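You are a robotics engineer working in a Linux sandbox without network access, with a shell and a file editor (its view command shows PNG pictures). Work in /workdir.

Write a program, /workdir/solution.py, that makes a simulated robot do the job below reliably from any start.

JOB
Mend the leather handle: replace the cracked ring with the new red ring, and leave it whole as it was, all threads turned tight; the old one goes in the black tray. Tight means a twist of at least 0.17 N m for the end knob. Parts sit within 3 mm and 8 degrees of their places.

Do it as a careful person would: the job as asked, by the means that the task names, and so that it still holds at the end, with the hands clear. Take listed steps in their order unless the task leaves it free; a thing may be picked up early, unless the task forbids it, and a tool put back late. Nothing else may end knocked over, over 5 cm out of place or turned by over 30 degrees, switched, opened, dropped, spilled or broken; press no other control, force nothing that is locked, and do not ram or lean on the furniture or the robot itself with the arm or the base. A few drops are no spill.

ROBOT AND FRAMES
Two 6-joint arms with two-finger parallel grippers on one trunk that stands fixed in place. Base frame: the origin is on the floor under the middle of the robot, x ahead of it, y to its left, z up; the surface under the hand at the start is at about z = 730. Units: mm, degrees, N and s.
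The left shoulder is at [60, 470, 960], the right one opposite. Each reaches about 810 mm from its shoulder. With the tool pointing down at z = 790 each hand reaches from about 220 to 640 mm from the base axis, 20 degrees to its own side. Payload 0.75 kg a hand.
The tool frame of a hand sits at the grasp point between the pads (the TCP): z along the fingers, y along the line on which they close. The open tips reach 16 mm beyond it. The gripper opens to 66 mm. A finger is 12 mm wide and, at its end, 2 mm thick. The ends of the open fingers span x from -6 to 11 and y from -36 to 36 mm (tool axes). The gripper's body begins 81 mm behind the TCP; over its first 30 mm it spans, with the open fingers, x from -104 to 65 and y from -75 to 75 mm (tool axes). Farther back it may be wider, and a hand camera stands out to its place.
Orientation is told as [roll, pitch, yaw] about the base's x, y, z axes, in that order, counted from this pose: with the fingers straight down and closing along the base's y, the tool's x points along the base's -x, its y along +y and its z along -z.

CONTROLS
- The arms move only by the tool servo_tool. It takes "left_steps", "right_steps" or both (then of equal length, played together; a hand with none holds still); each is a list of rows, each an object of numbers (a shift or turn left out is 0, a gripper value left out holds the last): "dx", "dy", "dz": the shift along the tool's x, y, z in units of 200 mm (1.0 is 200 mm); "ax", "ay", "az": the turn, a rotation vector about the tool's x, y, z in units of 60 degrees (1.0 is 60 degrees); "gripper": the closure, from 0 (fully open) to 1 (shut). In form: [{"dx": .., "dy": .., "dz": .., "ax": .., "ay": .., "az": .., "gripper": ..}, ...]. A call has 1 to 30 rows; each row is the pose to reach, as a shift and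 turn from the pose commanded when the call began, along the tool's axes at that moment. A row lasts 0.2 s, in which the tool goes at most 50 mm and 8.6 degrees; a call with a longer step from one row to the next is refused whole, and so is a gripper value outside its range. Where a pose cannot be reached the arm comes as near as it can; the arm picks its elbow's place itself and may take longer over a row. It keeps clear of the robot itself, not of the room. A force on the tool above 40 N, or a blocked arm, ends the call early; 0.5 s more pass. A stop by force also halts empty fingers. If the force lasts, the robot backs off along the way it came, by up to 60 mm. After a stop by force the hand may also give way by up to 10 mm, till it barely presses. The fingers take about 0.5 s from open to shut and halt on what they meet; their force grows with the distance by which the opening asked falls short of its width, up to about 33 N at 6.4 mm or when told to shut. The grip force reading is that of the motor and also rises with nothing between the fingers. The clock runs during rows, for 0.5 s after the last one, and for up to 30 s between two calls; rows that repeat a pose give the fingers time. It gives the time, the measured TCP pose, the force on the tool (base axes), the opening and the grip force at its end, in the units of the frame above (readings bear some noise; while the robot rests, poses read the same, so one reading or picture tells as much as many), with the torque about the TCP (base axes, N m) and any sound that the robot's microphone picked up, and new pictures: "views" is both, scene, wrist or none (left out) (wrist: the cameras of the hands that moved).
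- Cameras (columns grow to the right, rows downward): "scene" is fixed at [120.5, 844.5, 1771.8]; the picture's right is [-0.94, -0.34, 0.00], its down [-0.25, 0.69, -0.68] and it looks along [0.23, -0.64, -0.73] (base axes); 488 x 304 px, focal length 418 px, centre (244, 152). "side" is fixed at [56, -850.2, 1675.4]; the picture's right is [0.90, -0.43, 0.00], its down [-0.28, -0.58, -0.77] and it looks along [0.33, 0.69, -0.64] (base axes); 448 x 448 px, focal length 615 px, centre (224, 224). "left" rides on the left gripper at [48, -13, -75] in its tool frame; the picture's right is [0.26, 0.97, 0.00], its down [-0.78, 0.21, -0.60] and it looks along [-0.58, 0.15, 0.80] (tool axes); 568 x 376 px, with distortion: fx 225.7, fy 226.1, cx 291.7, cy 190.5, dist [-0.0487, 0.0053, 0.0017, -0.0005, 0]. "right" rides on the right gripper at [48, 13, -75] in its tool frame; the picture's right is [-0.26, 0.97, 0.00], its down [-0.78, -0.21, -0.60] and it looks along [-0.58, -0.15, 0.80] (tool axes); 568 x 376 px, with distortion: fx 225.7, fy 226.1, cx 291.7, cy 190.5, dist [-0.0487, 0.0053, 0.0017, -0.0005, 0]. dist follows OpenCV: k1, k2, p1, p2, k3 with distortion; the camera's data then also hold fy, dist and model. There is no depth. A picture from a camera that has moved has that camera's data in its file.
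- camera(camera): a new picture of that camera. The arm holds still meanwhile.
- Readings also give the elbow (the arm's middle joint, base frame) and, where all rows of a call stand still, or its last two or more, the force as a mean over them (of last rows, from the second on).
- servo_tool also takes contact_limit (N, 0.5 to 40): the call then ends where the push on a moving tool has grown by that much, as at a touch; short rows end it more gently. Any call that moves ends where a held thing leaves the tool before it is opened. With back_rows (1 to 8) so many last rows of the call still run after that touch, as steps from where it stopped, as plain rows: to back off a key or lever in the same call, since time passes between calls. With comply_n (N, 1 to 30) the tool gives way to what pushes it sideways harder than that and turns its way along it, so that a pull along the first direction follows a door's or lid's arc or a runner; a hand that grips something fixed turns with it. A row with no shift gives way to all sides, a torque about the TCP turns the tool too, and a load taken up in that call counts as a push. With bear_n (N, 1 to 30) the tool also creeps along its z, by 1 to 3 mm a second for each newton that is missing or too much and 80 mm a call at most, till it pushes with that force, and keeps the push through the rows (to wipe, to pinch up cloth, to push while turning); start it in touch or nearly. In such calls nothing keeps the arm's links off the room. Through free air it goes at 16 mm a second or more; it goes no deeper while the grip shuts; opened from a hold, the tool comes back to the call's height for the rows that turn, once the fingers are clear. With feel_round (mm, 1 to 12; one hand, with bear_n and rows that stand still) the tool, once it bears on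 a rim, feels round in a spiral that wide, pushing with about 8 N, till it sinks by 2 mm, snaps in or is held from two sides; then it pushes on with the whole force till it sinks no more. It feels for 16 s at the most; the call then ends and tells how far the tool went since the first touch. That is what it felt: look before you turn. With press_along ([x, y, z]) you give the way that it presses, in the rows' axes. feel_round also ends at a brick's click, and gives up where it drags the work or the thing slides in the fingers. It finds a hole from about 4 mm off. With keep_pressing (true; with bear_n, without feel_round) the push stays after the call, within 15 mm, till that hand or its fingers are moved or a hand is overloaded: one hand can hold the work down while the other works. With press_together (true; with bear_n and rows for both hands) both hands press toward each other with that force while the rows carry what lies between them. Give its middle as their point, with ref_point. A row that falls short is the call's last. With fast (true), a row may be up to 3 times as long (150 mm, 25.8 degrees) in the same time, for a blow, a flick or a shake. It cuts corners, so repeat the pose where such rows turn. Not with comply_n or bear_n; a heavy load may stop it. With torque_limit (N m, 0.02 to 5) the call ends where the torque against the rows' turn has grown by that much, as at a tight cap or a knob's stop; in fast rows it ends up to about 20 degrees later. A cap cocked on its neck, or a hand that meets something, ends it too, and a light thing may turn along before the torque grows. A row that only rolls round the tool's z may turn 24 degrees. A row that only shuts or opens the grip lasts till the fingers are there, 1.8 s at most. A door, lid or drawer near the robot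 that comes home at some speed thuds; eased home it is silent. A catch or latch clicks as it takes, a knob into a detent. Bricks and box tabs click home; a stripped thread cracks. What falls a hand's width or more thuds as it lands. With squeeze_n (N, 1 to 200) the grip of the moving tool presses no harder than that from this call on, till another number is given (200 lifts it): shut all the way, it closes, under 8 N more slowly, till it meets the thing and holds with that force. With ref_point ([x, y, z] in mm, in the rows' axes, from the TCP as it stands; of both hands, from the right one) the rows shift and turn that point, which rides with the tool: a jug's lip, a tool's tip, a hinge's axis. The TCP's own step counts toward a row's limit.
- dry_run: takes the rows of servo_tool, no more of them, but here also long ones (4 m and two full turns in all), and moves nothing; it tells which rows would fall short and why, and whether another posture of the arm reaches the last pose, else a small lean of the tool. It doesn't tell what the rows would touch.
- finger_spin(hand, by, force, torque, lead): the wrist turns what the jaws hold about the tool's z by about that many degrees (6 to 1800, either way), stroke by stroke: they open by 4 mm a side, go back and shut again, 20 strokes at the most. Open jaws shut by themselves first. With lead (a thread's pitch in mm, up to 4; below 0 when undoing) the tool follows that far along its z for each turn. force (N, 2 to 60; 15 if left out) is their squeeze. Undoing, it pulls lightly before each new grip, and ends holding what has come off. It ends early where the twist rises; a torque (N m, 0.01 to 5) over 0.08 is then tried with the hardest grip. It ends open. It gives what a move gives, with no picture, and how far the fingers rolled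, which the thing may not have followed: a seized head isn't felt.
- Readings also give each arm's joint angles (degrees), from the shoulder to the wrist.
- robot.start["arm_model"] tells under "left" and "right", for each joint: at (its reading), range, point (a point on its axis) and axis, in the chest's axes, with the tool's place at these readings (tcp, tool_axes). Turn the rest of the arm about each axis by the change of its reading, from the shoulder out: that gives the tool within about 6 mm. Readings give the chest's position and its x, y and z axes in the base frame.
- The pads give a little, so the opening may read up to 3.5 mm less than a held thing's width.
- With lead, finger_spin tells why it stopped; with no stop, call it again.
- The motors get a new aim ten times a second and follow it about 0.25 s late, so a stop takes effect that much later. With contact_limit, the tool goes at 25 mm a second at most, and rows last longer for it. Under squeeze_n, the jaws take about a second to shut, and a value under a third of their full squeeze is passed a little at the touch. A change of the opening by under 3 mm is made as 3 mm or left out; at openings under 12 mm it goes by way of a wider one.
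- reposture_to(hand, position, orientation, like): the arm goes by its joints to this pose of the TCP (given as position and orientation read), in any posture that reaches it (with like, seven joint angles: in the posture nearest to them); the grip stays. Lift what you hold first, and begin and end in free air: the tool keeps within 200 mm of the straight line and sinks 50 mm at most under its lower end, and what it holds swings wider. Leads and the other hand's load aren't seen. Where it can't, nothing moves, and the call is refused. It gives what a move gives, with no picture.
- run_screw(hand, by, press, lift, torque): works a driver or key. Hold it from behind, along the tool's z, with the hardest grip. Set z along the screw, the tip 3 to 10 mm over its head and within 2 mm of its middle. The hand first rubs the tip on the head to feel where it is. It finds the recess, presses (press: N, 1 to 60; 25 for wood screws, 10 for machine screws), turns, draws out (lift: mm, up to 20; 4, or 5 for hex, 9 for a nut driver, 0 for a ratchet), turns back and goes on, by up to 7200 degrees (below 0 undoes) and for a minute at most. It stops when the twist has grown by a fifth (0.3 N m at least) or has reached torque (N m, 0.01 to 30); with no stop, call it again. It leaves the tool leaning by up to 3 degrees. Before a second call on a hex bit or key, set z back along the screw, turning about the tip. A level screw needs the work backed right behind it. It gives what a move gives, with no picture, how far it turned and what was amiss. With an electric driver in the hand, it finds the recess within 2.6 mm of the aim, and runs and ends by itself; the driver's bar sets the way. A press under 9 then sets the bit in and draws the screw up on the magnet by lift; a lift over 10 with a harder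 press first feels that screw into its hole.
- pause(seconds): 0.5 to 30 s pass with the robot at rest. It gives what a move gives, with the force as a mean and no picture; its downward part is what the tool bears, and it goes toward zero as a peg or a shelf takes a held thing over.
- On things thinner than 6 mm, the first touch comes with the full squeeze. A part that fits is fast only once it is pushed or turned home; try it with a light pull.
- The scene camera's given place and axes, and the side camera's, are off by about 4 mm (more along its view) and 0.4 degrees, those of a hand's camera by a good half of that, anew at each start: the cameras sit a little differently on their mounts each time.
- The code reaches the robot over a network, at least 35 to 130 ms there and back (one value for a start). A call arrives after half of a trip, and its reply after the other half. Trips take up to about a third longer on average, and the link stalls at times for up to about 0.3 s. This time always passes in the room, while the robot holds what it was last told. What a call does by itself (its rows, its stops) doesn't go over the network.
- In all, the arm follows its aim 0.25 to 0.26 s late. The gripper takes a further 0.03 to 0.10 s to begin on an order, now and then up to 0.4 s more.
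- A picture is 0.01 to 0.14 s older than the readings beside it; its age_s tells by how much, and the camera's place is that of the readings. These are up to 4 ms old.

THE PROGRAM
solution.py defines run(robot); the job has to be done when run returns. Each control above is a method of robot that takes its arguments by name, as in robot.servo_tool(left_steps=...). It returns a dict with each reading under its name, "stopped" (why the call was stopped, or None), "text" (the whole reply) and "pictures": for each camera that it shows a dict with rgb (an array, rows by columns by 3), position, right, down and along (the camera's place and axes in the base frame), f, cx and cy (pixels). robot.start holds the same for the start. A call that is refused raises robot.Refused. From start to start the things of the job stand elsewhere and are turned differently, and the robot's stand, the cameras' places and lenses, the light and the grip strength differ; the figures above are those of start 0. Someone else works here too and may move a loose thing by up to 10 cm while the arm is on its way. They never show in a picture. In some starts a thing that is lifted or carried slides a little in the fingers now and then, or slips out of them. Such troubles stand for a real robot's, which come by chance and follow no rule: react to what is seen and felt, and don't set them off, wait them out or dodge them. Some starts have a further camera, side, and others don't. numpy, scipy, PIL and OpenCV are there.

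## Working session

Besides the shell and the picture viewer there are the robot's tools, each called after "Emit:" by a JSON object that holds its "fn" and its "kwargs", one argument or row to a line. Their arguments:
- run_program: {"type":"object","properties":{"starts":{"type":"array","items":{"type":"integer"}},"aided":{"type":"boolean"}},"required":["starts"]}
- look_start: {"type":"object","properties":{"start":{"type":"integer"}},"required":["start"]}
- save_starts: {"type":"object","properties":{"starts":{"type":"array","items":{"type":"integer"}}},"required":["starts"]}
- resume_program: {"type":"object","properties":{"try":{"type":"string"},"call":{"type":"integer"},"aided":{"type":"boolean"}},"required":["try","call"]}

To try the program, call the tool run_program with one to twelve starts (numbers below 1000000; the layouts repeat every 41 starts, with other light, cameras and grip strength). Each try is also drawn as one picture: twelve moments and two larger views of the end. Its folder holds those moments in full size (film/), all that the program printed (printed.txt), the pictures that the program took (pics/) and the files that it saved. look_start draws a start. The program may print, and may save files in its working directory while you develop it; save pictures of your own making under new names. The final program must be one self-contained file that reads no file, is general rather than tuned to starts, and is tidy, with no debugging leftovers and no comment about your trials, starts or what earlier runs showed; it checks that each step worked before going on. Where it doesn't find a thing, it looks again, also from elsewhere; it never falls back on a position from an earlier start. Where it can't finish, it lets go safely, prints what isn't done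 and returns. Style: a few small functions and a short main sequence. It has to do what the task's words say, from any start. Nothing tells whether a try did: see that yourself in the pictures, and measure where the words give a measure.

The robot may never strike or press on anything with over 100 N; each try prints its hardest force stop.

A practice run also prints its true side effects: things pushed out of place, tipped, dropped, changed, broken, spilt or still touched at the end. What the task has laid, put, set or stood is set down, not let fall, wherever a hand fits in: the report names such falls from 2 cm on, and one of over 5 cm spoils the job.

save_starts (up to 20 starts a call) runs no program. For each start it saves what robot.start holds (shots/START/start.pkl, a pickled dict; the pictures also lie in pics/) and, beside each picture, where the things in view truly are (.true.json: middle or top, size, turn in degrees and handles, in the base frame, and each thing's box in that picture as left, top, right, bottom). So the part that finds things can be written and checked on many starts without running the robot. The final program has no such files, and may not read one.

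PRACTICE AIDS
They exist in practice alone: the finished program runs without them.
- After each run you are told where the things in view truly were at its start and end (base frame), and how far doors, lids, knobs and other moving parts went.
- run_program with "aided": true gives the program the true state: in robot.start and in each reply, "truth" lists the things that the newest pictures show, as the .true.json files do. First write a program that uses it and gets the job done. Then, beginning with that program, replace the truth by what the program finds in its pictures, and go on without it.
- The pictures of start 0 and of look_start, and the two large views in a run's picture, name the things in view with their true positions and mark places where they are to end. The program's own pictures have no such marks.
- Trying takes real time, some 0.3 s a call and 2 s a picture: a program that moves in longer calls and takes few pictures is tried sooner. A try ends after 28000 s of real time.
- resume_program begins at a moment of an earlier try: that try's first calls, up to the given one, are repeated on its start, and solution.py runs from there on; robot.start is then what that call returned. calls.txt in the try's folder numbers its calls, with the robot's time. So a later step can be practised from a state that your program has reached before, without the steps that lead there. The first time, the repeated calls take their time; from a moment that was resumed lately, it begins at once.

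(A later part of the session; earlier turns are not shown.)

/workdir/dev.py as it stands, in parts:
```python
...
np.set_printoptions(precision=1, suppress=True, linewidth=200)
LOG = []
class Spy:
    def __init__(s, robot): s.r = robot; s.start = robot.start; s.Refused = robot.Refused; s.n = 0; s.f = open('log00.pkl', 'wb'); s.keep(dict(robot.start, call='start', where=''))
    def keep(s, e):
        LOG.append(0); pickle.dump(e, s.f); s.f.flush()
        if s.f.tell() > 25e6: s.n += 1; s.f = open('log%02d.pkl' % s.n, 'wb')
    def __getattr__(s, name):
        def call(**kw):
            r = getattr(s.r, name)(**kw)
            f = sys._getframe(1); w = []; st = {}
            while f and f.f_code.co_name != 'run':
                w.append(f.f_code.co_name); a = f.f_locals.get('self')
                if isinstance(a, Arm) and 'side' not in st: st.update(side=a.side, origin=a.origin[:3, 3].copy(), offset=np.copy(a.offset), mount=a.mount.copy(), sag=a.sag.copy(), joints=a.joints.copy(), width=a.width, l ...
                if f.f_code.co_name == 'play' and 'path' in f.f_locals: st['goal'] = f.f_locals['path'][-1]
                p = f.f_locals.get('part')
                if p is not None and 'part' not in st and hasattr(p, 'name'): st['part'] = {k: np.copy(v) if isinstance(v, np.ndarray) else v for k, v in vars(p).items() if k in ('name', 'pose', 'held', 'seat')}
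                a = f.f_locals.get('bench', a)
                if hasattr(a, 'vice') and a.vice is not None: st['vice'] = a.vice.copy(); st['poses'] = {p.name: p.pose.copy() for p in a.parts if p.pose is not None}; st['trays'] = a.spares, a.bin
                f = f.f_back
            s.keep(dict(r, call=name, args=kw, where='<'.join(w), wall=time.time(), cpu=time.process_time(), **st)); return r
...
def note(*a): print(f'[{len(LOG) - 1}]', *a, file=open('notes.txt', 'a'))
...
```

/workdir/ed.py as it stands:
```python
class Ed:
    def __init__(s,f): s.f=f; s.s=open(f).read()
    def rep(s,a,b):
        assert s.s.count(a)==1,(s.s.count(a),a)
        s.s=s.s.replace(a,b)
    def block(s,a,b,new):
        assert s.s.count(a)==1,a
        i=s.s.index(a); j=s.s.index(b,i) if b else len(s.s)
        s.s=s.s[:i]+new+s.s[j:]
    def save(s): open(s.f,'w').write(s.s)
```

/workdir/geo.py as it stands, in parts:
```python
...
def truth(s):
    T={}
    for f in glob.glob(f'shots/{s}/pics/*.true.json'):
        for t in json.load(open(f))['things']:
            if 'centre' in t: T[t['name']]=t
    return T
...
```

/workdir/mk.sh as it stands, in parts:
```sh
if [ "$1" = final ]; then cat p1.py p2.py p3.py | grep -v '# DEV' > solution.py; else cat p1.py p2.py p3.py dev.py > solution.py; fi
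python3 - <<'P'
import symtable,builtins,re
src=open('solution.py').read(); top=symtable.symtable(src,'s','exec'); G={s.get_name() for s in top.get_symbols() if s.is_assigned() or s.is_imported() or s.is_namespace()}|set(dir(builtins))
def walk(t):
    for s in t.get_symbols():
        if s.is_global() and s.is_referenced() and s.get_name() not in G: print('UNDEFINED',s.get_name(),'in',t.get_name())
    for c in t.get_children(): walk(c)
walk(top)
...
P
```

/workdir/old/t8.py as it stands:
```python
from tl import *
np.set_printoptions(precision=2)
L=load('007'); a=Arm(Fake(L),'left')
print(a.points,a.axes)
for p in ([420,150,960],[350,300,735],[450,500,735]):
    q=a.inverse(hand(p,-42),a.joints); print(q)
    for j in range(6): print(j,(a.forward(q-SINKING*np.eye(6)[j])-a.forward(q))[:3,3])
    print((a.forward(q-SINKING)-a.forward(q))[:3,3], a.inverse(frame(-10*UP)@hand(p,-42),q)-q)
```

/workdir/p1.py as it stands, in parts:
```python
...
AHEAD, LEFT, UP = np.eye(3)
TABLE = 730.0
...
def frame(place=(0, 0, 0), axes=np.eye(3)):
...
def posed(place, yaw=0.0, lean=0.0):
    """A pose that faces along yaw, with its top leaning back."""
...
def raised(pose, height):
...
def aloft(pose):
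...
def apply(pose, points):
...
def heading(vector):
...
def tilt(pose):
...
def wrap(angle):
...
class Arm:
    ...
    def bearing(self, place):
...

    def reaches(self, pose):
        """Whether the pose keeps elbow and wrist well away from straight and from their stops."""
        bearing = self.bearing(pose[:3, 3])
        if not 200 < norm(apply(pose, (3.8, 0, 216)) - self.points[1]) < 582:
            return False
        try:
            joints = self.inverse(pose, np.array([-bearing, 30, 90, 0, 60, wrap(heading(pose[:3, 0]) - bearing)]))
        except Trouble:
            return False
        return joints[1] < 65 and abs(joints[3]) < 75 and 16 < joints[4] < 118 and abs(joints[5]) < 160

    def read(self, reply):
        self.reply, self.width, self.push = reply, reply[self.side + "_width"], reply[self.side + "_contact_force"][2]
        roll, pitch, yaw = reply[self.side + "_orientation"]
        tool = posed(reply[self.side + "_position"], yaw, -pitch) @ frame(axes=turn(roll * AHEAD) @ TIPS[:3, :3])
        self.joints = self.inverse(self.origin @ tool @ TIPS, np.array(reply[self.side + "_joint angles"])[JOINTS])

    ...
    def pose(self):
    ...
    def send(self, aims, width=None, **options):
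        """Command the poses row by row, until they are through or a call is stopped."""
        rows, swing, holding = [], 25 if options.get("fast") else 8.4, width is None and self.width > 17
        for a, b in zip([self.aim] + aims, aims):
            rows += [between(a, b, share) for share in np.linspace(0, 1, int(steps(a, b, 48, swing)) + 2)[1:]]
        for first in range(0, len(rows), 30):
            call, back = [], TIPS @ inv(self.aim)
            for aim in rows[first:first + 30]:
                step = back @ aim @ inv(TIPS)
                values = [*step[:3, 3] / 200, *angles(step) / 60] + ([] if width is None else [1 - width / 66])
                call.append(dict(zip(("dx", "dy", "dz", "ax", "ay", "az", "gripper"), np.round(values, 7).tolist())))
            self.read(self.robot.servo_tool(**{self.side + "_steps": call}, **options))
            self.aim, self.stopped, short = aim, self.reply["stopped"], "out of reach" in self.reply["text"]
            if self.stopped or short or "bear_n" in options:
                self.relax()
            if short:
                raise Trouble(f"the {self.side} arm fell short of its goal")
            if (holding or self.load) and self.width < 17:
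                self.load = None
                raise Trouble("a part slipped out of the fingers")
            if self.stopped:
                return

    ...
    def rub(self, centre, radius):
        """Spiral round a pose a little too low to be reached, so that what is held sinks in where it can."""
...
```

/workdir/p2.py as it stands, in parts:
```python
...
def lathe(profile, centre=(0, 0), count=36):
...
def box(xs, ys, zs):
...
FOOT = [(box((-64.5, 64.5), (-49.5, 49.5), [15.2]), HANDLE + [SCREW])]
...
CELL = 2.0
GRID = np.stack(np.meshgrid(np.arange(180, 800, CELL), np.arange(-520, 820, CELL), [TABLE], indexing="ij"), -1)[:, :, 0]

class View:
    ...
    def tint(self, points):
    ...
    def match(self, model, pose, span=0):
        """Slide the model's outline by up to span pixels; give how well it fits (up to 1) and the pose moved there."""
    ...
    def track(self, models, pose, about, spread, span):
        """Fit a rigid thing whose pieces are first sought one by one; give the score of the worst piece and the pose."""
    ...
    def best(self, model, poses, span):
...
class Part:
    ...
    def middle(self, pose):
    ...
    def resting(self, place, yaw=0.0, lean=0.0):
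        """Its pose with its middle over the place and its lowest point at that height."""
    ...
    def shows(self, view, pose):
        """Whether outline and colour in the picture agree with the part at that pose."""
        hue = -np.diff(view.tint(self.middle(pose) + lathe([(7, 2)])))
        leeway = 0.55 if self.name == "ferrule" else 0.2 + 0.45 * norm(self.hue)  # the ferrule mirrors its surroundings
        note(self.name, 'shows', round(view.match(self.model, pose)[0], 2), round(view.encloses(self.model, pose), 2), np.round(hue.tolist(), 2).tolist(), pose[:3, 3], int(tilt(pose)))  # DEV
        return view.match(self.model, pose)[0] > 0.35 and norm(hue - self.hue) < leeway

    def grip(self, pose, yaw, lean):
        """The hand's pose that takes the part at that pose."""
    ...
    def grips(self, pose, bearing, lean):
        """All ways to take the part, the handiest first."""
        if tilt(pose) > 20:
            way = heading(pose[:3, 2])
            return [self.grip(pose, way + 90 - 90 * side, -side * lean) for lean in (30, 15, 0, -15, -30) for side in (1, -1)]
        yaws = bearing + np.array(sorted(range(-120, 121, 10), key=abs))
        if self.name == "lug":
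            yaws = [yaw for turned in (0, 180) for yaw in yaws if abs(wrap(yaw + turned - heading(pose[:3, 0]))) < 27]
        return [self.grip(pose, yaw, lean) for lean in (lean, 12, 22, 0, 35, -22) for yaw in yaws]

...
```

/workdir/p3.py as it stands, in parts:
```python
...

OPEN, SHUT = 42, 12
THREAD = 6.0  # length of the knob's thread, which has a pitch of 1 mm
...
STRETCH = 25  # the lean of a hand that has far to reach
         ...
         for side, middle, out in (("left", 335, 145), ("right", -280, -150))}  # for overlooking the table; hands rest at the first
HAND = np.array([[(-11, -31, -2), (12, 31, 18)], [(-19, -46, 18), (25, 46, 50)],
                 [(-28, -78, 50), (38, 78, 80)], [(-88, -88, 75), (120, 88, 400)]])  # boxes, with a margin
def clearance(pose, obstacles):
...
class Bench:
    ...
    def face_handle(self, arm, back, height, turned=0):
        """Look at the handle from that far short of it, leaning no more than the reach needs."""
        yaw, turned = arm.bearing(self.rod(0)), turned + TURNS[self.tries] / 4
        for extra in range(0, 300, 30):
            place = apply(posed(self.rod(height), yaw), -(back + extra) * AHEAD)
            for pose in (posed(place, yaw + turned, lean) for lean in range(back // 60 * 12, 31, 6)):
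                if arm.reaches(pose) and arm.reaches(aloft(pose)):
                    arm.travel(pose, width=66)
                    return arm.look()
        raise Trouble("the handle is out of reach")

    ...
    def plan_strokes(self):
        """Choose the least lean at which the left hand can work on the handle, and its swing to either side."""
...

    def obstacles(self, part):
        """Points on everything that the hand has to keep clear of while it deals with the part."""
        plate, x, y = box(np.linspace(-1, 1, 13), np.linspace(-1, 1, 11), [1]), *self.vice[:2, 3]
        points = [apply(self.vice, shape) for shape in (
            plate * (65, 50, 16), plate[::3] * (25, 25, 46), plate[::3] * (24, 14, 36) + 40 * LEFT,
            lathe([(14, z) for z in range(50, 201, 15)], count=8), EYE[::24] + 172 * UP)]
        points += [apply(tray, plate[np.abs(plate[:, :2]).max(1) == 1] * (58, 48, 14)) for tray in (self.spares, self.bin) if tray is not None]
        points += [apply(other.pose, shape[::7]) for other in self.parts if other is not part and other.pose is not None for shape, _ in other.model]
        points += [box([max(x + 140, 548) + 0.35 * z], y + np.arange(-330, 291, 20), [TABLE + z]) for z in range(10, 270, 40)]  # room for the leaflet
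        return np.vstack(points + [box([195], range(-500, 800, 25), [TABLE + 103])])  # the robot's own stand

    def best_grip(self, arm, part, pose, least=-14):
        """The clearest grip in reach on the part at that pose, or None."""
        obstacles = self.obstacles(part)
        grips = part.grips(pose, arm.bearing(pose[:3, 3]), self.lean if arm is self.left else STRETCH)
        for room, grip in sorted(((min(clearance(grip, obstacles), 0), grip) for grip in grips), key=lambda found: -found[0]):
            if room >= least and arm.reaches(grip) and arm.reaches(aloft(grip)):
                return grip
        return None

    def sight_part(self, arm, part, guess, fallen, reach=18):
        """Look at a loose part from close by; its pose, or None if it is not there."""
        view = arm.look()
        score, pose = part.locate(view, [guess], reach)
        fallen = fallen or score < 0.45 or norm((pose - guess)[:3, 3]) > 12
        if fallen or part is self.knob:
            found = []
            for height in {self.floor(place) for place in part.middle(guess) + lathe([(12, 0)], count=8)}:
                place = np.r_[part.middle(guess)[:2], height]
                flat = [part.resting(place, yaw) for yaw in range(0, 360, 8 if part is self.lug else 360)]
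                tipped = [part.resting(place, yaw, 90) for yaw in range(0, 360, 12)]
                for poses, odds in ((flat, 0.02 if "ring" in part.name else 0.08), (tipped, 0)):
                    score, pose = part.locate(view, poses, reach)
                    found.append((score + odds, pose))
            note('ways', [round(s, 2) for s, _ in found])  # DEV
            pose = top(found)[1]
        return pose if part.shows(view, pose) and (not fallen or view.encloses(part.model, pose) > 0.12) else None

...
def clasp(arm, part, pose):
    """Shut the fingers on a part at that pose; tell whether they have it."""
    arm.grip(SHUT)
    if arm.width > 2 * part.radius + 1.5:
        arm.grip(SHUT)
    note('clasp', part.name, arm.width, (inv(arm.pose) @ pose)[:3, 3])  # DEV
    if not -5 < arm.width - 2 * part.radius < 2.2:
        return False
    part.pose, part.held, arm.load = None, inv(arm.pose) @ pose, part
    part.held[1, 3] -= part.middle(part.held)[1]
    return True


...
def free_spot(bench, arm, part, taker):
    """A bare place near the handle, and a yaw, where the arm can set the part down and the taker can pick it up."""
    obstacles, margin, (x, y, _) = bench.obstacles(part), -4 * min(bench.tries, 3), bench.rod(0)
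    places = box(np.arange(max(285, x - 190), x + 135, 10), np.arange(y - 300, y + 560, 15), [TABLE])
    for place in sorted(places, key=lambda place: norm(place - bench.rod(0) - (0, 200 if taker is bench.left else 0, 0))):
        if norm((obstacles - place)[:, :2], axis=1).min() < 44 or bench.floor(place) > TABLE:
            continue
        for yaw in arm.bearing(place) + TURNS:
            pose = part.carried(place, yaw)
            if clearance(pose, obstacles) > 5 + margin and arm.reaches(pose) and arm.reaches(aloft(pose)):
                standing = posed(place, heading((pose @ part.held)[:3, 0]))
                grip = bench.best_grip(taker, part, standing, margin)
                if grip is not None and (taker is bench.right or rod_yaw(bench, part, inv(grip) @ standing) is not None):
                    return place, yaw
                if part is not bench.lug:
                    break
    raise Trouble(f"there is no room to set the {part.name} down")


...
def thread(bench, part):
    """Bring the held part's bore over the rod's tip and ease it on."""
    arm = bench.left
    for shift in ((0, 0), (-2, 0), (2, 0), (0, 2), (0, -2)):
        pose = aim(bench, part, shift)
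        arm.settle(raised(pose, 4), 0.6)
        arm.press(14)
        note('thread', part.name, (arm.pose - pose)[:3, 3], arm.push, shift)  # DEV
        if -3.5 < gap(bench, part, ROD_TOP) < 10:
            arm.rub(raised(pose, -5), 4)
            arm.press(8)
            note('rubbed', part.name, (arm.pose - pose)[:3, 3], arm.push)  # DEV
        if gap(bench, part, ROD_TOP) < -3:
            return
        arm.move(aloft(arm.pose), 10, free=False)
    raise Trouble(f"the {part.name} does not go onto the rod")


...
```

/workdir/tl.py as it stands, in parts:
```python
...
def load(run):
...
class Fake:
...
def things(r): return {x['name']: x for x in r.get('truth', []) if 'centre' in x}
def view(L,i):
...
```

View /workdir/runs/020_start12/film.png

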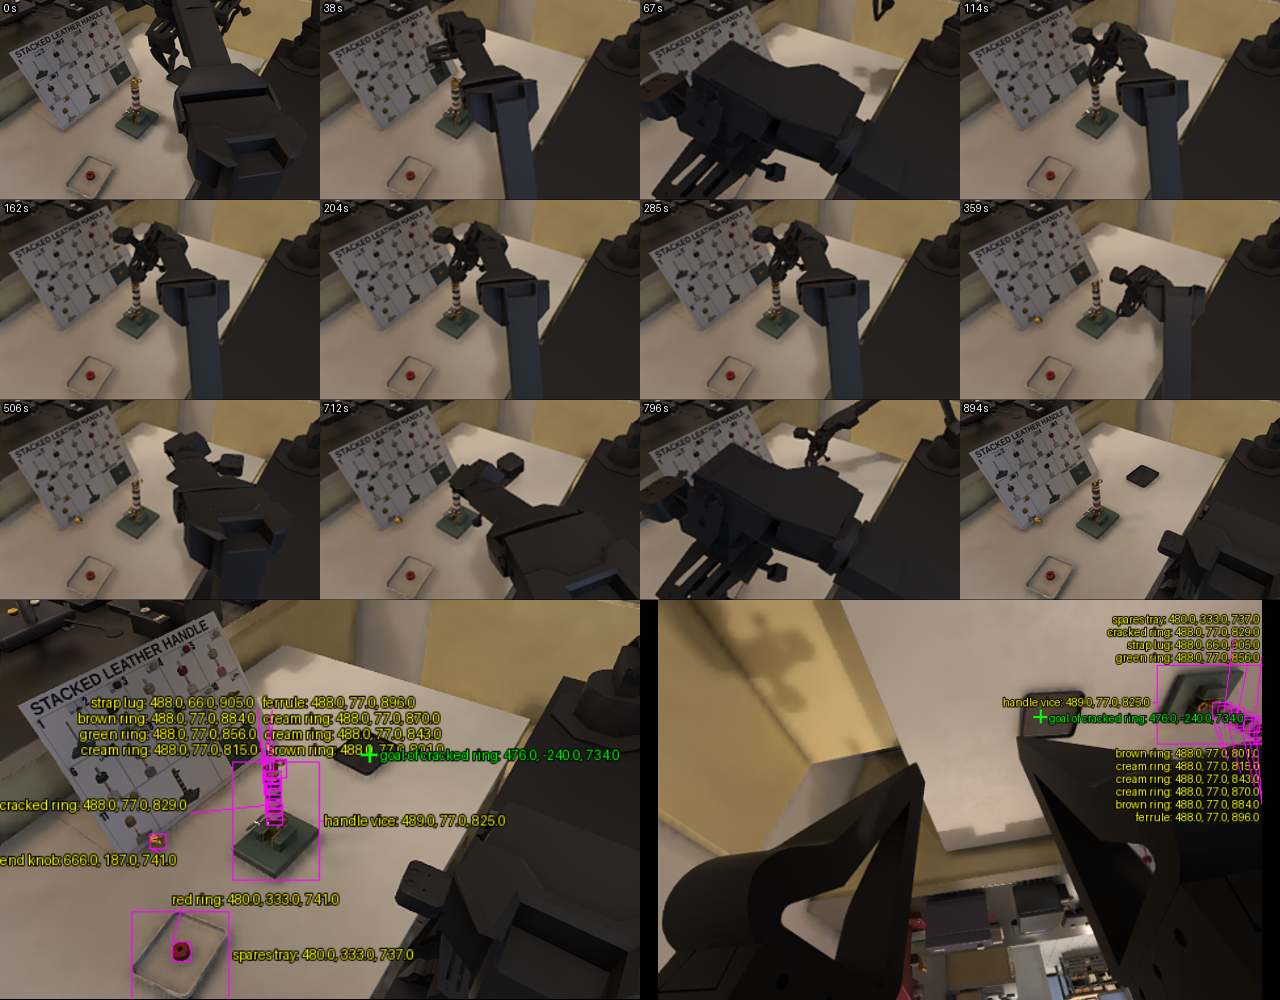

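```bash
cd /workdir && cat geo.py | head -30; cat > e.py <<'E'
from tl import *
for s in range(0,40):
    T=truth(s)
    T={x['name']:x for x in T} if isinstance(T,list) else T
    if s==0: print(list(T))
    l=[v for k,v in T.items() if 'leaf' in k or 'sheet' in k or 'instr' in k]
    v=[v for k,v in T.items() if 'vice' in k][0]
    print(s,np.round(v['centre'][:2]),[{k:x[k] for k in x if k not in('name','box')} for x in l])
E
python3 e.py | cut -c1-200 | head -14
```

```text
import numpy as np, cv2, pickle, json, glob
from scipy.spatial.transform import Rotation as Rot
R0=np.diag([-1.,1,-1])
def rot(rpy): return Rot.from_euler('xyz',rpy,degrees=True).as_matrix()@R0
def KD(p):
    K=np.array([[p['f'],0,p['cx']],[0,p.get('fy',p['f']),p['cy']],[0,0,1.]])
    return K,np.array(p.get('dist',np.zeros(5)),float)
def axes(p):
    A=np.array([p['right'],p['down'],p['along']]).T
    u,_,v=np.linalg.svd(A); return u@v
def projc(p,c):
    K,D=KD(p)
    x=c[...,0]/c[...,2]; y=c[...,1]/c[...,2]; r=x*x+y*y
    g=1+D[0]*r+D[1]*r*r+D[4]*r**3
    u=x*g+2*D[2]*x*y+D[3]*(r+2*x*x); v=y*g+D[2]*(r+2*y*y)+2*D[3]*x*y
    return np.stack([K[0,0]*u+K[0,2],K[1,1]*v+K[1,2]],-1)
def proj(p,X,R=None,t=None):
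    R=axes(p) if R is None else R; t=np.array(p['position']) if t is None else t
    return projc(p,(np.asarray(X,float)-t)@R)
def top(p,z,x0,x1,y0,y1,res,R=None,t=None):
    xs=np.arange(x1,x0,-res); ys=np.arange(y1,y0,-res)
    X=np.stack([*np.meshgrid(xs,ys,indexing='ij'),np.full((len(xs),len(ys)),z)],-1)
    uv=proj(p,X,R,t).astype(np.float32)
    return cv2.remap(p['rgb'],uv[...,0],uv[...,1],cv2.INTER_CUBIC)
def truth(s):
    T={}
    for f in glob.glob(f'shots/{s}/pics/*.true.json'):
        for t in json.load(open(f))['things']:
            if 'centre' in t: T[t['name']]=t
    return T
['handle vice', 'brown ring', 'cream ring', 'red ring', 'green ring', 'ferrule', 'strap lug', 'end knob', 'cracked ring', 'black tray', 'spares tray']
0 [486.  67.] []
1 [374.  62.] []
2 [505. 116.] []
3 [400. 218.] []
4 [428. 228.] []
5 [432.  18.] []
6 [388. 224.] []
7 [443. 122.] [{'centre': [717.0, 128.0, 863.0], 'size': [420.0, 193.0, 265.0], 'yaw': -83.0, 'tilt': 0, 'foot_top_z': [730.0, 995.0]}]
8 [456. 115.] []
9 [384. 121.] [{'centre': [650.0, 9.0, 863.0], 'size': [420.0, 193.0, 265.0], 'yaw': -89.0, 'tilt': 0, 'foot_top_z': [730.0, 995.0]}]
10 [385.   9.] []
11 [478.  78.] []
12 [491.  78.] []
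```

```bash
cd /workdir && grep -h "TRIAL knob" runs/020_start{7,33}/notes.txt | cut -c1-130; cat > e.py <<'E'
from tl import *
L=load('020_start12')
for i,e in enumerate(L):
    if e.get('stopped') and 'press' not in e['where']: print(i,e['side'],e[e['side']+'_position'],e[e['side']+'_orientation'],e['stopped'][:90])
for i in range(171,200):
    t=things(L[i]).get('end knob')
    if t: print(i,t); break
print([ (i,v) for i,e in enumerate(L) for k,v in things(e).items() if 'leaf' in k][:1])
E
python3 e.py | cut -c1-250
```

```text
[128] TRIAL knob (1.8, 0) 0 [-0.2  0.1  0.7] [ 0.7 -0.1 -1.7] [ 0.8  0.5 -4.4] OK
[142] TRIAL knob (1.8, 0) 1 [-1.  -0.3  2.2] [-1.1  0.3 -4.4] [-1.1  0.3 -4.3] OK
[155] TRIAL knob (1.8, 0) 2 [-1.1  0.2 -4.2] DIRECT
[166] TRIAL knob (1.8, 0) 3 [-1.5  0.3 -4.5] DIRECT
[177] TRIAL knob (-2.2, 0) 0 [-1.8  0.9  0.7] [ 1.2 -0.1  0.4] [ 2.6  0.4 -4.8] OK
[189] TRIAL knob (-2.2, 0) 1 [ 3.  -0.  -2.8] DIRECT
[205] TRIAL knob (-2.2, 0) 2 [-3.  -0.6  1.4] [ 1.7  0.  -1.2] [ 2.4  0.3 -2.9] OK
[221] TRIAL knob (-2.2, 0) 3 [-2.1 -0.6  0.7] [ 2.4 -0.2 -4.3] [ 2.  -0.2 -4. ] OK
[235] TRIAL knob (0.5, 2) 0 [-4.4 -0.5  1.5] [0.4 0.5 0.6] [ 0.4 -1.5 -3.9] OK
[253] TRIAL knob (0.5, 2) 1 [3.7 0.5 2.2] [ 1.4 -1.4 -1.7] [ 1.4 -2.1 -4.2] OK
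[269] TRIAL knob (0.5, 2) 2 [-1.1  1.6  2.1] [-0.1 -1.5 -4.4] [ 0.4 -1.6 -3.6] OK
[282] TRIAL knob (0.5, 2) 3 [-1.9  0.2  0.9] [-0.  -1.7 -4.4] [ 0.2 -1.5 -4.3] OK
[295] TRIAL knob (0, -2) 0 [0.1 0.4 1. ] [1.  0.4 0.6] [-1.6  0.5  1.7] FAIL
[309] TRIAL knob (0, -2) 1 [-2.6  0.   0.7] [ 0.3 -1.   0.7] [-1.5 -0.7  0.9] FAIL
[323] TRIAL knob (0, -2) 2 [-2.2 -0.3  1.3] [-0.2  2.1 -0.4] [ 0.4  2.2 -1.8] FAIL
[337] TRIAL knob (0, -2) 3 [ 0.8  2.3 -4.5] DIRECT
[157] TRIAL knob (1.8, 0) 0 [-0.9  0.2 -4.4] DIRECT
[169] TRIAL knob (1.8, 0) 1 [-1.   0.1 -4.5] DIRECT
[182] TRIAL knob (1.8, 0) 2 [-1.3  0.2  0.3] [-0.6  0.  -4.1] [-0.7  0.1 -4.2] OK
[194] TRIAL knob (1.8, 0) 3 [-0.9 -1.2  0.8] [-1.4  0.1 -4.5] [-1.1  0.3 -4.1] OK
[204] TRIAL knob (-2.2, 0) 0 [ 2.   0.1 -4.2] DIRECT
[217] TRIAL knob (-2.2, 0) 1 [ 2.6 -0.  -4.3] DIRECT
[231] TRIAL knob (-2.2, 0) 2 [ 0.9 -3.   0.9] [ 1.9 -0.4 -4. ] [ 1.9 -0.3 -4.1] OK
[242] TRIAL knob (-2.2, 0) 3 [ 2.8 -0.  -2.6] DIRECT
[253] TRIAL knob (0.5, 2) 0 [-0.  -2.1 -4.2] DIRECT
[265] TRIAL knob (0.5, 2) 1 [-1.4  1.2  0.8] [-0.2 -2.3 -4.2] [-0.3 -2.1 -4.1] OK
[279] TRIAL knob (0.5, 2) 2 [0.3 0.5 1. ] [ 0.3 -2.  -4.2] [ 0.6 -1.8 -4.1] OK
[292] TRIAL knob (0.5, 2) 3 [1.7 0.6 0.3] [ 0.2 -2.  -4.8] [ 0.2 -2.  -4.9] OK
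[306] TRIAL knob (0, -2) 0 [-0.2  0.5  0.2] [-0.7 -1.3  0.3] [-0.6 -0.7  0.3] FAIL
[314] TRIAL knob (0, -2) 1 [ 0.6  1.9 -4.7] DIRECT
[331] TRIAL knob (0, -2) 2 [ 1.7 -0.1  0.8] [ 1.1  1.2 -0.7] [ 1.4  2.  -4.8] OK
[344] TRIAL knob (0, -2) 3 [ 0.6 -0.5  0.7] [-0.8  0.7  0.5] [-0.4  1.   0.6] FAIL
170 left [485.3, 207.0, 967.6] [3.0, -21.1, -52.7] stopped in row 11 (left hand): the held thing left the tool; the commanded pose is now the
226 left [187.9, 229.6, 859.1] [1.2, -40.0, 4.4] stopped in row 28 (left hand): the force on the tool passed its limit at 48 N (the reading
292 left [188.7, 230.3, 859.1] [2.0, -40.3, 3.5] stopped in row 16 (left hand): the force on the tool passed its limit at 59 N (the reading
369 left [187.6, 230.7, 859.2] [1.0, -40.2, 4.4] stopped in row 23 (left hand): the force on the tool passed its limit at 49 N (the reading
171 {'name': 'end knob', 'centre': [666.0, 187.0, 741.0], 'size': [23.0, 22.0, 22.0], 'yaw': -73.0, 'tilt': 90, 'foot_top_z': [730.0, 752.0]}
[(8, {'name': 'leaflet', 'centre': [764.0, 35.0, 863.0], 'size': [420.0, 193.0, 265.0], 'yaw': -95.0, 'tilt': 0, 'foot_top_z': [730.0, 995.0]})]
```

```bash
cd /workdir && cat > e.py <<'E'
from ed import Ed
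e=Ed('p2.py')
e.rep("np.arange(180, 800, CELL)","np.arange(216, 800, CELL)")
e.rep("""        hue = -np.diff(view.tint(self.middle(pose) + lathe([(7, 2)])))
""","""        score, hue = view.match(self.model, pose)[0], -np.diff(view.tint(self.middle(pose) + lathe([(7, 2)])))
""")
e.rep("""        return view.match(self.model, pose)[0] > 0.35 and norm(hue - self.hue) < leeway
""","""        return score > 0.35 and norm(hue - self.hue) < leeway or self.name == "lug" and score > 0.72  # the lug may glare
""")
e.save()
e=Ed('p3.py')
e.rep('''    def obstacles(self, part):
        """Points on everything that the hand has to keep clear of while it deals with the part."""
''','''    def obstacles(self, part, depth=0):
        """Points on all that the hand has to keep clear of as it deals with the part. The leaflet stands beyond x = depth."""
''')
e.rep('''        points += [box([max(x + 140, 548) + 0.35 * z], y + np.arange(-330, 291, 20), [TABLE + z]) for z in range(10, 270, 40)]  # room for the leaflet
        return np.vstack(points + [box([195], range(-500, 800, 25), [TABLE + 103])])  # the robot's own stand
''','''        points += [box([max(x + 140, 548, depth) + 0.35 * z], y + np.arange(-330, 291, 20), [TABLE + z]) for z in range(10, 270, 40)]
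        return np.vstack(points + [STAND])
''')
e.rep('''        obstacles = self.obstacles(part)
        grips =''','''        obstacles = self.obstacles(part, part.middle(pose)[0] + 25)
        grips =''')
e.rep('''HAND = np.array(''','''STAND = box((110, 160, 210), range(-500, 800, 25), TABLE + np.array([70, 115]))  # the robot's own, with a margin
HAND = np.array(''')
e.rep('''            arm.rub(raised(pose, -5), 4)
''','''            arm.rub(raised(pose @ frame(-2 * AHEAD), -8), 6.5)
''')
e.save()
e=Ed('dev.py')
e.rep("LOG = []\n","""LOG = []
REPLAY = None
PAST = []
if REPLAY:
    import glob
    for name in sorted(glob.glob(f'/workdir/runs/{REPLAY[0]}/log*.pkl')):
        f = open(name, 'rb')
        with suppress(EOFError):
            while len(PAST) <= REPLAY[1]: PAST.append(pickle.load(f))
""")
e.rep("s.start = robot.start;","s.start = PAST[0] if PAST else robot.start;")
e.rep("s.keep(dict(robot.start,","s.keep(dict(s.start,")
e.rep("            r = getattr(s.r, name)(**kw)\n","""            if len(LOG) < len(PAST):
                r = PAST[len(LOG)]; assert r['call'] == name, (len(LOG), name, r['call'])
                r = {k: v for k, v in r.items() if k not in ('call', 'args', 'where', 'wall', 'cpu', 'side', 'origin', 'offset', 'mount', 'sag', 'joints', 'width', 'load', 'aim', 'goal', 'part', 'vice', 'poses', 'trays')}
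            else: r = getattr(s.r, name)(**kw)
""")
e.save()
E
python3 e.py; sed -n 168,182p runs/020_start12/calls.txt | cut -c1-120; cat t5.sh; cat > e.py <<'E'
from tl import *
L=load('020_start12')
b=Bench(Fake(L)); e=L[186]; b.vice=e['vice']; b.spares,b.bin=e['trays']; b.left.offset=e['offset']; b.plan_strokes(); print(b.lean)
for p in [(670,172),(216,222),(230,222),(245,222),(260,222),(230,470),(245,470),(260,470),(230,0),(245,0),(260,0),(230,-300),(245,-300),(260,-300),(700,100),(720,300),(680,-100)]:
    for a in (b.left,b.right):
        g=b.best_grip(a,b.knob,frame((*p,730)))
        print(p,a.side,None if g is None else (int(heading(g[:3,0])),int(np.degrees(np.arcsin(g[2,0]))),round(clearance(g,b.obstacles(b.knob,p[0]+25)))),end='  ')
    print()
E
python3 e.py
```

```text
168 317.9 s servo_tool
169 319.0 s servo_tool
170 322.3 s servo_tool
171 323.2 s reposture_to
172 324.2 s servo_tool
173 327.1 s servo_tool
174 328.7 s servo_tool
175 328.9 s camera
176 333.2 s servo_tool
177 335.1 s servo_tool
178 336.1 s servo_tool
179 337.1 s servo_tool
180 342.8 s servo_tool
181 344.4 s servo_tool
182 344.6 s camera
for o in "$@"; do python3 t5.py 0 40 $o > "/tmp/t5_$o.txt" & done; wait
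for o in "$@"; do echo "== $o"; grep -E "UNREACH|NOGRIP|NOYAW|tight|no room|reach" "/tmp/t5_$o.txt" | sed -E 's/(kno|lug|fer|bro|upp|gre|low) \[[^]]*\] -?[0-9]+ //g' | cut -c1-200; done
25
(670, 172) left None  (670, 172) right None  
(216, 222) left None  (216, 222) right None  
(230, 222) left (-175, 35, -9)  (230, 222) right None  
(245, 222) left (-173, 34, -2)  (245, 222) right None  
(260, 222) left (-161, 35, 1)  (260, 222) right None  
(230, 470) left None  (230, 470) right None  
(245, 470) left None  (245, 470) right None  
(260, 470) left (0, -22, -1)  (260, 470) right None  
(230, 0) left (179, 35, -5)  (230, 0) right None  
(245, 0) left (-168, 35, -5)  (245, 0) right None  
(260, 0) left (3, -22, -5)  (260, 0) right (-3, -22, -5)  
(230, -300) left None  (230, -300) right None  
(245, -300) left None  (245, -300) right None  
(260, -300) left None  (260, -300) right (0, -22, -2)  
(700, 100) left None  (700, 100) right None  
(720, 300) left None  (720, 300) right None  
(680, -100) left None  (680, -100) right None  
```

```bash
cd /workdir && cat > e.py <<'E'
from tl import *
L=load('020_start12')
b=Bench(Fake(L)); e=L[186]; b.vice=e['vice']; b.spares,b.bin=e['trays']; b.left.offset=e['offset']; b.plan_strokes(); a=b.left
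print(a.points, L[0]['arm_model']['left']['range'])
for p in [(670,172),(666,187),(700,100)]:
  for lean in (35,45,50):
    g=b.knob.grip(frame((*p,730)),a.bearing(np.r_[p,730]),lean)
    print(p,lean,[ (a.reaches(q),round(norm(apply(q,(3.8,0,216))-a.points[1]))) for q in (g,aloft(g))], [round(clearance(b.knob.grip(frame((*p,730)),y,lean),b.obstacles(b.knob,p[0]+25))) for y in (-90,-60,-25,0,30)])
E
python3 e.py
```

```text
[[  59.9  469.9  912.1]
 [  59.9  469.9  960.1]
 [ 126.2  390.7 1248. ]
 [ 251.   241.8 1295.4]
 [ 313.3  167.3 1319.1]
 [ 311.9  169.1 1214.4]] [[-175.0, 175.0], [-104.0, 70.0], [0.0, 0.0], [2.0, 178.0], [-175.0, 175.0], [-105.0, 126.0], [-175.0, 175.0]]
(670, 172) 35 [(np.True_, 562), (False, 585)] [-32, -14, -3, -2, -41]
(670, 172) 45 [(np.False_, 536), (np.True_, 551)] [-33, -8, 4, -7, -87]
(670, 172) 50 [(np.False_, 525), (np.True_, 535)] [-41, -7, 4, -16, -87]
(666, 187) 35 [(np.True_, 552), (np.True_, 576)] [-32, -14, -4, 5, -38]
(666, 187) 45 [(np.False_, 526), (np.True_, 541)] [-36, -8, 8, -10, -81]
(666, 187) 50 [(np.False_, 515), (np.True_, 525)] [-40, -6, 7, -18, -85]
(700, 100) 35 [(False, 622), (False, 643)] [-32, -17, -6, -40, -26]
(700, 100) 45 [(False, 595), (False, 609)] [-36, -8, -11, -69, -39]
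(700, 100) 50 [(False, 585), (False, 594)] [-45, -5, -11, -69, -39]
```

```bash
cd /workdir && cat > e.py <<'E'
from ed import Ed
e=Ed('p1.py')
e.rep('''    def reaches(self, pose):
''','''    def reaches(self, pose, stretch=0):
''')
e.rep("- self.points[1]) < 582:","- self.points[1]) < 582 + stretch:")
e.rep('''    def read(self, reply):''','''    def gets_to(self, pose, stretch=0):
        return self.reaches(pose, stretch) and self.reaches(aloft(pose), stretch)

    def read(self, reply):''')
e.save()
e=Ed('p3.py')
e.block("    def best_grip(","    def sight_part(",'''    def best_grip(self, arm, part, pose, leeway=16):
        """The clearest grip on the part at that pose, or None. At a pinch, room and reach may lack up to leeway (mm)."""
        obstacles = self.obstacles(part, part.middle(pose)[0] + 25)
        grips = part.grips(pose, arm.bearing(pose[:3, 3]), self.lean if arm is self.left else STRETCH)
        grips = sorted(((max(-clearance(grip, obstacles), 0), grip) for grip in grips), key=lambda found: found[0])
        return next((grip for stretch in (0, leeway) for lack, grip in grips if lack <= leeway and arm.gets_to(grip, stretch)), None)

''')
e.s=e.s.replace("arm.reaches(pose) and arm.reaches(aloft(pose))","arm.gets_to(pose)").replace("arm.reaches(grip) and arm.reaches(aloft(grip))","arm.gets_to(grip)")
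e.rep("obstacles, margin, (x, y, _) = bench.obstacles(part), -4 * min","obstacles, leeway, (x, y, _) = bench.obstacles(part), 4 * min")
e.rep("> 5 + margin and","> 5 - leeway and")
e.rep("standing, margin)","standing, leeway)")
e.save()
E
python3 e.py; grep -n "reaches\|gets_to" p3.py | cut -c1-160; cat > e.py <<'E'
from tl import *
L=load('020_start12')
b=Bench(Fake(L)); e=L[186]; b.vice=e['vice']; b.spares,b.bin=e['trays']; b.left.offset=e['offset']; b.plan_strokes(); a=b.left
for p in [(666,187),(640,187),(600,187),(680,400)]:
    o=[]
    for yaw in range(0,360,30):
        q=b.knob.resting(np.r_[p,730.],yaw,90)
        g=b.best_grip(a,b.knob,q)
        o.append(None if g is None else (int(heading(g[:3,0])),int(round(np.degrees(np.arcsin(g[2,0]))))))
    print(p,o)
E
python3 e.py
```

```text
95:                if arm.gets_to(pose):
134:            if all(self.left.reaches(posed(place, self.facing + side * yaw, self.lean)) for place, yaw in places for side in (-1, 1)):
201:        return next((grip for stretch in (0, leeway) for lack, grip in grips if lack <= leeway and arm.gets_to(grip, stretch)), None)
318:            if clearance(pose, obstacles) > 5 - leeway and arm.gets_to(pose):
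337:        poses = [pose for pose in poses if arm.gets_to(pose)]
400:    return yaw if -8 < lean < 37 and bench.left.reaches(posed(bench.rod(210), yaw, lean + 1)) else None
434:    for grip in [inv(pose) @ grip for grip in grips if arm.gets_to(grip)][:1]:
(666, 187) [None, None, None, None, None, (-29, 30), (180, -30), None, None, None, None, None]
(640, 187) [(180, -30), None, None, None, (119, -30), (-29, 30), (0, 30), None, None, None, (119, -30), (-30, 30)]
(600, 187) [(0, 30), None, None, None, (119, -30), (-29, 30), (0, 30), None, None, None, (119, -30), (-30, 30)]
(680, 400) [(0, 30), (-150, -30), None, None, (-60, 30), (-29, 30), (0, 30), (-149, -30), None, None, (119, -30), (149, -30)]
```

```bash
cd /workdir && cat > e.py <<'E'
from ed import Ed
e=Ed('p1.py')
e.rep('''        rows, swing, holding = [], 25 if options.get("fast") else 8.4, width is None and self.width > 17
''','''        rows, swing, empty = [], 25 if options.get("fast") else 8.4, min(17, self.width - 3)
''')
e.rep("if (holding or self.load) and self.width < 17:","if width is None and self.width < empty:")
e.save()
e=Ed('p2.py')
e.rep('''            return [self.grip(pose, way + 90 - 90 * side, -side * lean) for lean in (30, 15, 0, -15, -30) for side in (1, -1)]
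''','''            righting = [(90 - 90 * side, -side * lean) for lean in (30, 15, 0, -15, -30) for side in (1, -1)]
            hauling = [(yaw + skew, lean) for skew in (0, 15, -15, 30, -30, 45) for yaw in (0, 90, 180, 270) for lean in (22, 35)]
            return [self.grip(pose, way + yaw, lean) for yaw, lean in righting + hauling]
''')
e.save()
e=Ed('p3.py')
e.rep("OPEN, SHUT = 42, 12","OPEN = 42")
e.block("    arm.grip(SHUT)\n    if arm.width > 2 * part.radius + 1.5","    part.pose, part.held, arm.load = None",'''    least, most = (part.height, 2 * part.radius + 3) if tilt(pose) > 20 else (2 * part.radius,) * 2
    arm.grip(max(least - 11, 0))
    if arm.width > most + 1.5:
        arm.grip(max(least - 11, 0))
    note('clasp', part.name, arm.width, (inv(arm.pose) @ pose)[:3, 3])  # DEV
    if not least - 5 < arm.width < most + 2.2:
        return False
''')
e.rep("    return yaw if -8 < lean < 37 and bench","    return yaw if -8 < lean < 37 and tilt(held) < 45 and bench")
e.save()
E
python3 e.py; grep -n SHUT p*.py; cat > e.py <<'E'
from tl import *
import time
L=load('020_start12')
b=Bench(Fake(L)); e=L[186]; b.vice=e['vice']; b.spares,b.bin=e['trays']; b.left.offset=e['offset']; b.plan_strokes(); a=b.left
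for p in [(666,187),(640,187),(600,187),(680,400),(640,-50)]:
    o=[];t=time.time()
    for yaw in range(0,360,30):
        q=b.knob.resting(np.r_[p,730.],yaw,90)
        g=b.best_grip(a,b.knob,q)
        o.append(None if g is None else (int(heading(g[:3,0])),int(round(np.degrees(np.arcsin(g[2,0]))))))
    print(p,o,round(time.time()-t,1))
E
python3 e.py
```

```text
p3_018.py:5:OPEN, SHUT = 42, 12
p3_018.py:265:    arm.grip(SHUT)
p3_018.py:267:        arm.grip(SHUT)
(666, 187) [(-14, 35), (-14, 35), (-15, 35), (-15, 35), (-15, 35), (-14, 35), (-15, 35), (-14, 35), (-14, 35), (-14, 35), (-14, 35), (-14, 35)] 0.2
(640, 187) [(0, 35), (0, 35), (-15, 35), (0, 35), (0, 35), (-14, 35), (0, 30), (0, 35), (-14, 35), (0, 35), (0, 35), (-14, 35)] 0.2
(600, 187) [(0, 30), (0, 35), (-15, 35), (0, 35), (0, 35), (-14, 35), (0, 30), (0, 35), (-14, 35), (0, 35), (0, 35), (-14, 35)] 0.2
(680, 400) [(0, 30), (-150, -30), (-30, 35), (0, 35), (-45, 35), (-29, 30), (0, 30), (-149, -30), (-30, 35), (0, 35), (-45, 35), (149, -30)] 0.2
(640, -50) [None, None, None, None, None, None, None, None, None, None, None, None] 0.2
```

```bash
cd /workdir && rm -f p3_018.py; cat > e.py <<'E'
from ed import Ed
e=Ed('p3.py')
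e.rep('''    arm.grip(max(least - 11, 0))
    if arm.width > most + 1.5:
        arm.grip(max(least - 11, 0))
''','''    arm.grip(min(12, least - 7))
    if arm.width > most + 1.5:
        arm.grip(min(12, least - 7))
''')
e.save()
E
python3 e.py; bash mk.sh; sed -i "s/^REPLAY = None/REPLAY = ('020_start12', 179)/" solution.py; grep -n "^REPLAY" solution.py
cat > t20.py <<'E'
# offline check that the replayed prefix matches
import sys,os
src=open('solution.py').read(); os.makedirs('/tmp/rp',exist_ok=True); os.chdir('/tmp/rp')
if os.path.exists('notes.txt'): os.remove('notes.txt')
G={}; exec(src,G)
class R:
    start=None
    class Refused(Exception): pass
    def __getattr__(s,n): print('live call',n,'at',len(G['LOG'])); os._exit(0)
G['run'](R())
E
python3 -u t20.py; tail -3 /tmp/rp/notes.txt
```

```text
UNDEFINED scored in top
unused say
unused things
1340:REPLAY = ('020_start12', 179)
unscrew the knob: a part slipped out of the fingers
live call servo_tool at 180
[175] sight vice 0.87 0.86 [-2.4 -0.4  0. ] [ 0.  0. -2.]
[175] STEP unscrew ['knob'] 328.7
[178] clasp knob 11.9 [-3.9 -0.9 -4. ]
```

Emit:
{"fn": "resume_program", "kwargs": {
  "try": "020_start12",
  "call": 179,
  "aided": true
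}}

```text
start 12: the program ran to its end; ended at 1266 s after 454 calls; force stops 0; side effects: none; picture: runs/021_start12/film.png
truly, at the start (base frame, mm): handle vice middle [491.0, 78.0, 825.0], turned -92.0 degrees; brown ring middle [490.0, 78.0, 801.0], turned -92.0 degrees; cream ring middle [490.0, 78.0, 815.0], turned -92.0 degrees; red ring middle [480.0, 333.0, 741.0], turned -82.0 degrees; cream ring middle [490.0, 78.0, 843.0], turned -92.0 degrees; green ring middle [490.0, 78.0, 857.0], turned -92.0 degrees; cream ring middle [490.0, 78.0, 871.0], turned -92.0 degrees; brown ring middle [490.0, 78.0, 885.0], turned -92.0 degrees; ferrule middle [490.0, 78.0, 897.0], turned -92.0 degrees; strap lug middle [489.0, 68.0, 906.0], turned -92.0 degrees; end knob middle [490.0, 78.0, 921.0], turned -92.0 degrees; cracked ring middle [490.0, 78.0, 829.0], turned -92.0 degrees; black tray top [476.0, -240.0, 734.0], turned -97.0 degrees; black tray middle [476.0, -240.0, 737.0], turned -97.0 degrees
truly, at the end (base frame, mm): handle vice middle [488.0, 76.0, 825.0], turned -95.0 degrees; brown ring middle [487.0, 77.0, 801.0], turned -95.0 degrees; cream ring middle [487.0, 77.0, 815.0], turned -95.0 degrees; red ring middle [487.0, 77.0, 829.0], turned -78.0 degrees; cream ring middle [487.0, 77.0, 843.0], turned -57.0 degrees; green ring middle [487.0, 77.0, 857.0], turned 3.0 degrees; cream ring middle [487.0, 77.0, 871.0], turned -65.0 degrees; brown ring middle [486.0, 77.0, 885.0], turned -23.0 degrees; ferrule middle [487.0, 77.0, 897.0], turned -95.0 degrees; strap lug middle [486.0, 67.0, 906.0], turned -92.0 degrees; end knob middle [487.0, 77.0, 921.0], turned 168.0 degrees; cracked ring middle [484.0, -238.0, 741.0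], turned -24.0 degrees; black tray top [476.0, -240.0, 734.0], turned -97.0 degrees
unscrew the knob: a part slipped out of the fingers
unscrew the knob: the knob has left the rod
The handle is mended.
```

```bash
cd /workdir && grep -v -E "wind|\] rod" runs/021_start12/notes.txt | sed -n '/^\[178\]/,$p' | cut -c1-170 | head -34; grep -E "thread|rubbed|lug yaw" runs/021_start12/notes.txt | cut -c1-120; cat t8.py; python3 t8.py 019
```

```text
[178] clasp knob 11.9 [-3.9 -0.9 -4. ]
[186] leads knob [(0.44, [668.0, 172.0]), (0.39, [666.0, 170.0]), (0.16, [434.0, 22.0]), (0.11, [692.0, 168.0]), (0.09, [440.0, 120.0]), (0.08, [426.0, 360.0])]
[189] ways [np.float64(0.84), np.float64(0.77)]
[189] knob shows 0.77 0.66 [0.21, 0.69] [677.5 175.2 729. ] 0
[191] ways [np.float64(0.7), np.float64(0.92)]
[191] knob shows 0.7 0.45 [0.19, 0.78] [678.8 176.3 741.8] 89
[193] ways [np.float64(0.65), np.float64(0.76)]
[193] knob shows 0.52 0.23 [0.18, 0.7] [676.9 174.8 741.8] 90
[194] clasp knob 20.4 [ 2.8  0.9 -0.3]
[200] down knob [ 1.3 -4.1 14.8] -1.0
[203] ways [np.float64(0.97), np.float64(0.79)]
[203] knob shows 0.88 0.8 [0.2, 0.77] [445.  189.9 729. ] 0
[203] TROUBLE the knob has left the rod
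[205] sight vice 0.82 0.81 [-3.2 -0.7  0. ] [ 0.  0. -1.]
[205] STEP unscrew ['knob'] 404.1
[205] STEP take_off ['lug'] 404.1
[207] lug yaw 0.72 -0.7 [-2.5 -0.6 -0. ]
[211] clasp lug 21.9 [-2.2  1.7 -2.2]
[217] down lug [ 3.4 -3.4  2.2] 0.6
[220] lug shows 0.68 0.48 [0.21, 0.75] [504.5 212.4 730.1] 0
[220] STEP take_off ['ferrule'] 430.5
[224] clasp ferrule 26.3 [-2.9  0.5 -2.1]
[230] down ferrule [ 4.2 -3.7  1.3] 0.0
[233] ferrule shows 0.72 0.61 [0.01, 0.01] [563.9 228.1 730.2] 0
[233] STEP take_off ['brown ring'] 456.4
[237] clasp brown ring 24.8 [-4.   0.5 -3.7]
[243] down brown ring [ 3.  -5.2  2.3] 0.1
[246] brown ring shows 0.96 0.92 [0.29, 0.16] [403.3 226.7 730. ] 0
[246] STEP take_off ['upper cream ring'] 483.0
[249] clasp upper cream ring 24.8 [-3.6  0.8 -2.6]
[255] down upper cream ring [ 5.8 -2.2  1.8] 0.5
[258] upper cream ring shows 0.56 0.4 [0.07, 0.16] [576.7 319.3 730.2] 1
[258] STEP take_off ['green ring'] 509.5
[262] clasp green ring 24.8 [-2.4 -0.  -2.5]
[25] lug yaw 0.89 -0.7 [ 1.8 -0.2  0.1]
[207] lug yaw 0.72 -0.7 [-2.5 -0.6 -0. ]
[344] thread red ring [ 1.6 -0.6 -9.1] 2.1 (0, 0)
[364] thread lower cream ring [ 0.6  0.4 -8. ] 0.8 (0, 0)
[381] thread green ring [ 0.9 -0.9 -7.1] 2.4 (0, 0)
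[397] thread upper cream ring [ 0.8  0.6 -9. ] 0.6 (0, 0)
[415] thread brown ring [ 1.  -0.5 -7.5] 1.9 (0, 0)
[431] thread ferrule [-0.  -0.3 -5.9] 0.9 (0, 0)
[453] thread lug [ 0.8  0.1 -9. ] 1.1 (0, 0)
[473] thread knob [ 1.3 -1.1 -6.6] 2.2 (0, 0)
[603] lug yaw 0.85 -4.6 [-1.7  0.3 -0. ]
[605] lug yaw 0.84 -5.4 [-0.3 -0.7 -0.1]
[612] lug yaw 0.84 0.3 [-0.2 -0.2 -0. ]
[631] lug yaw 0.85 -1.4 [-0.5  0.2 -0. ]
import re,sys,glob
for run in sys.argv[1:]:
    t=open(f'runs/{run}/notes.txt').read()
    if 'STEP screw_on' not in t: continue
    t=t[t.index('STEP screw_on'):]; out=[]; big=[]
    for l in t.split('\n'):
        w=l.split()
        if len(w)>3 and w[1]=='wind':
            if int(w[2])<-20 and not out: big.append(float(w[4]))
            else: out.append((f'({w[3]})' if not out or out[-1][0]=='L' or int(w[2])>0 else '')+str(round(float(w[4])*100)))
        if len(w)>3 and w[1:3]==['lug','yaw']: out.append('L'+w[4])
        if len(w)>3 and w[1]=='clasp' and out and w[2]=='knob' and out[-1][0]!='L': out.append('|')
    print(run[4:],'ref',re.search(r'lug yaw \S+ (\S+)',open(f'runs/{run}/notes.txt').read())[1],'idle',min(big),sorted(big)[len(big)//2],max(big),*out[:70])Traceback (most recent call last):
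  File "/workdir/t8.py", line 3, in <module>
    t=open(f'runs/{run}/notes.txt').read()
      ~~~~^^^^^^^^^^^^^^^^^^^^^^^^^
FileNotFoundError: [Errno 2] No such file or directory: 'runs/019/notes.txt'
```

```bash
cd /workdir && cat > e.py <<'E'
from tl import *
for d in sorted(glob.glob('runs/019_*')+glob.glob('runs/02*')):
    L=load(d[5:]); o=[]
    T=[things(e)['handle vice'] for e in L if 'handle vice' in things(e)]
    for i,e in enumerate(L):
        if e['call']=='camera' and ('sight_vice' in e['where'] or 'sight_lug' in e['where']) and 'handle vice' in things(e):
            v=view(L,i); pose=e['vice']
            _,p=v.best(FOOT,[pose@posed(0,y) for y in range(-8,9)],10)
            s,p=v.track([FOOT],p,p,np.array([6,6,5,.001,.001,5]),2)
            o.append((e['where'].split('<')[2][6],round(s,2),round(wrap(2*(heading(p[:3,0])-things(e)['handle vice']['yaw']))/2,1)))
    print(d[5:],T[0]['yaw'],T[-1]['yaw'],' '.join(f'{a}{b}:{c}' for a,b,c in o[:12]))
E
python3 e.py
```

```text
019_start11 -96.0 -97.0 l0.78:-0.2 l0.78:0.6 l0.79:0.1 l0.72:0.4 l0.78:0.7 l0.77:0.5
019_start12 -92.0 -94.0 l0.81:-1.5 l0.72:-0.7 l0.84:-1.1 l0.8:-1.0 l0.82:-1.0 l0.83:-1.1
019_start14 -85.0 -76.0 l0.78:1.0 v0.78:0.3 l0.71:0.1 v0.83:0.2 v0.84:0.2 v0.86:0.3 v0.85:0.3 v0.85:0.3 v0.86:0.4
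019_start15 -87.0 -87.0 l0.8:2.4 l0.75:2.2 l0.78:2.3 l0.76:2.2 l0.78:2.3 l0.78:2.2
019_start17 -90.0 -90.0 l0.81:-0.3 l0.81:-0.4 v0.82:-0.4 v0.83:-0.3 l0.77:-0.4 l0.78:-0.2 l0.81:-0.3 l0.81:-0.3
019_start19 -94.0 -94.0 l0.85:0.7 l0.86:0.8 v0.85:0.7 v0.86:0.8 v0.83:0.5 v0.87:0.8 v0.84:0.7 v0.87:0.7
019_start32 -90.0 -90.0 l0.82:-0.3 l0.81:-0.3 l0.78:-0.4 l0.8:-0.4 l0.81:-0.4 l0.8:-0.4
019_start33 -87.0 -88.0 l0.87:1.1 l0.87:1.4 v0.88:1.2 l0.86:1.4 l0.86:1.3 l0.86:1.2 l0.87:1.6
020_start12 -92.0 -94.0 l0.82:-1.8 v0.87:-1.6 v0.72:-1.7 v0.88:-1.7 v0.7:-1.9 v0.86:-1.7 v0.71:-1.5
020_start33 -87.0 -87.0 l0.86:1.1 v0.88:1.1 l0.87:1.0 v0.88:0.8 v0.88:0.9
020_start7 -85.0 -86.0 l0.79:-0.3 l0.77:0.4 v0.78:0.3 v0.75:0.4 v0.8:0.5
021_start12 -92.0 -95.0 l0.82:-1.8 v0.87:-1.6 v0.79:-1.6 l0.81:-1.6 l0.77:-1.2 l0.78:-1.2 l0.81:-1.3 l0.82:-1.1
```

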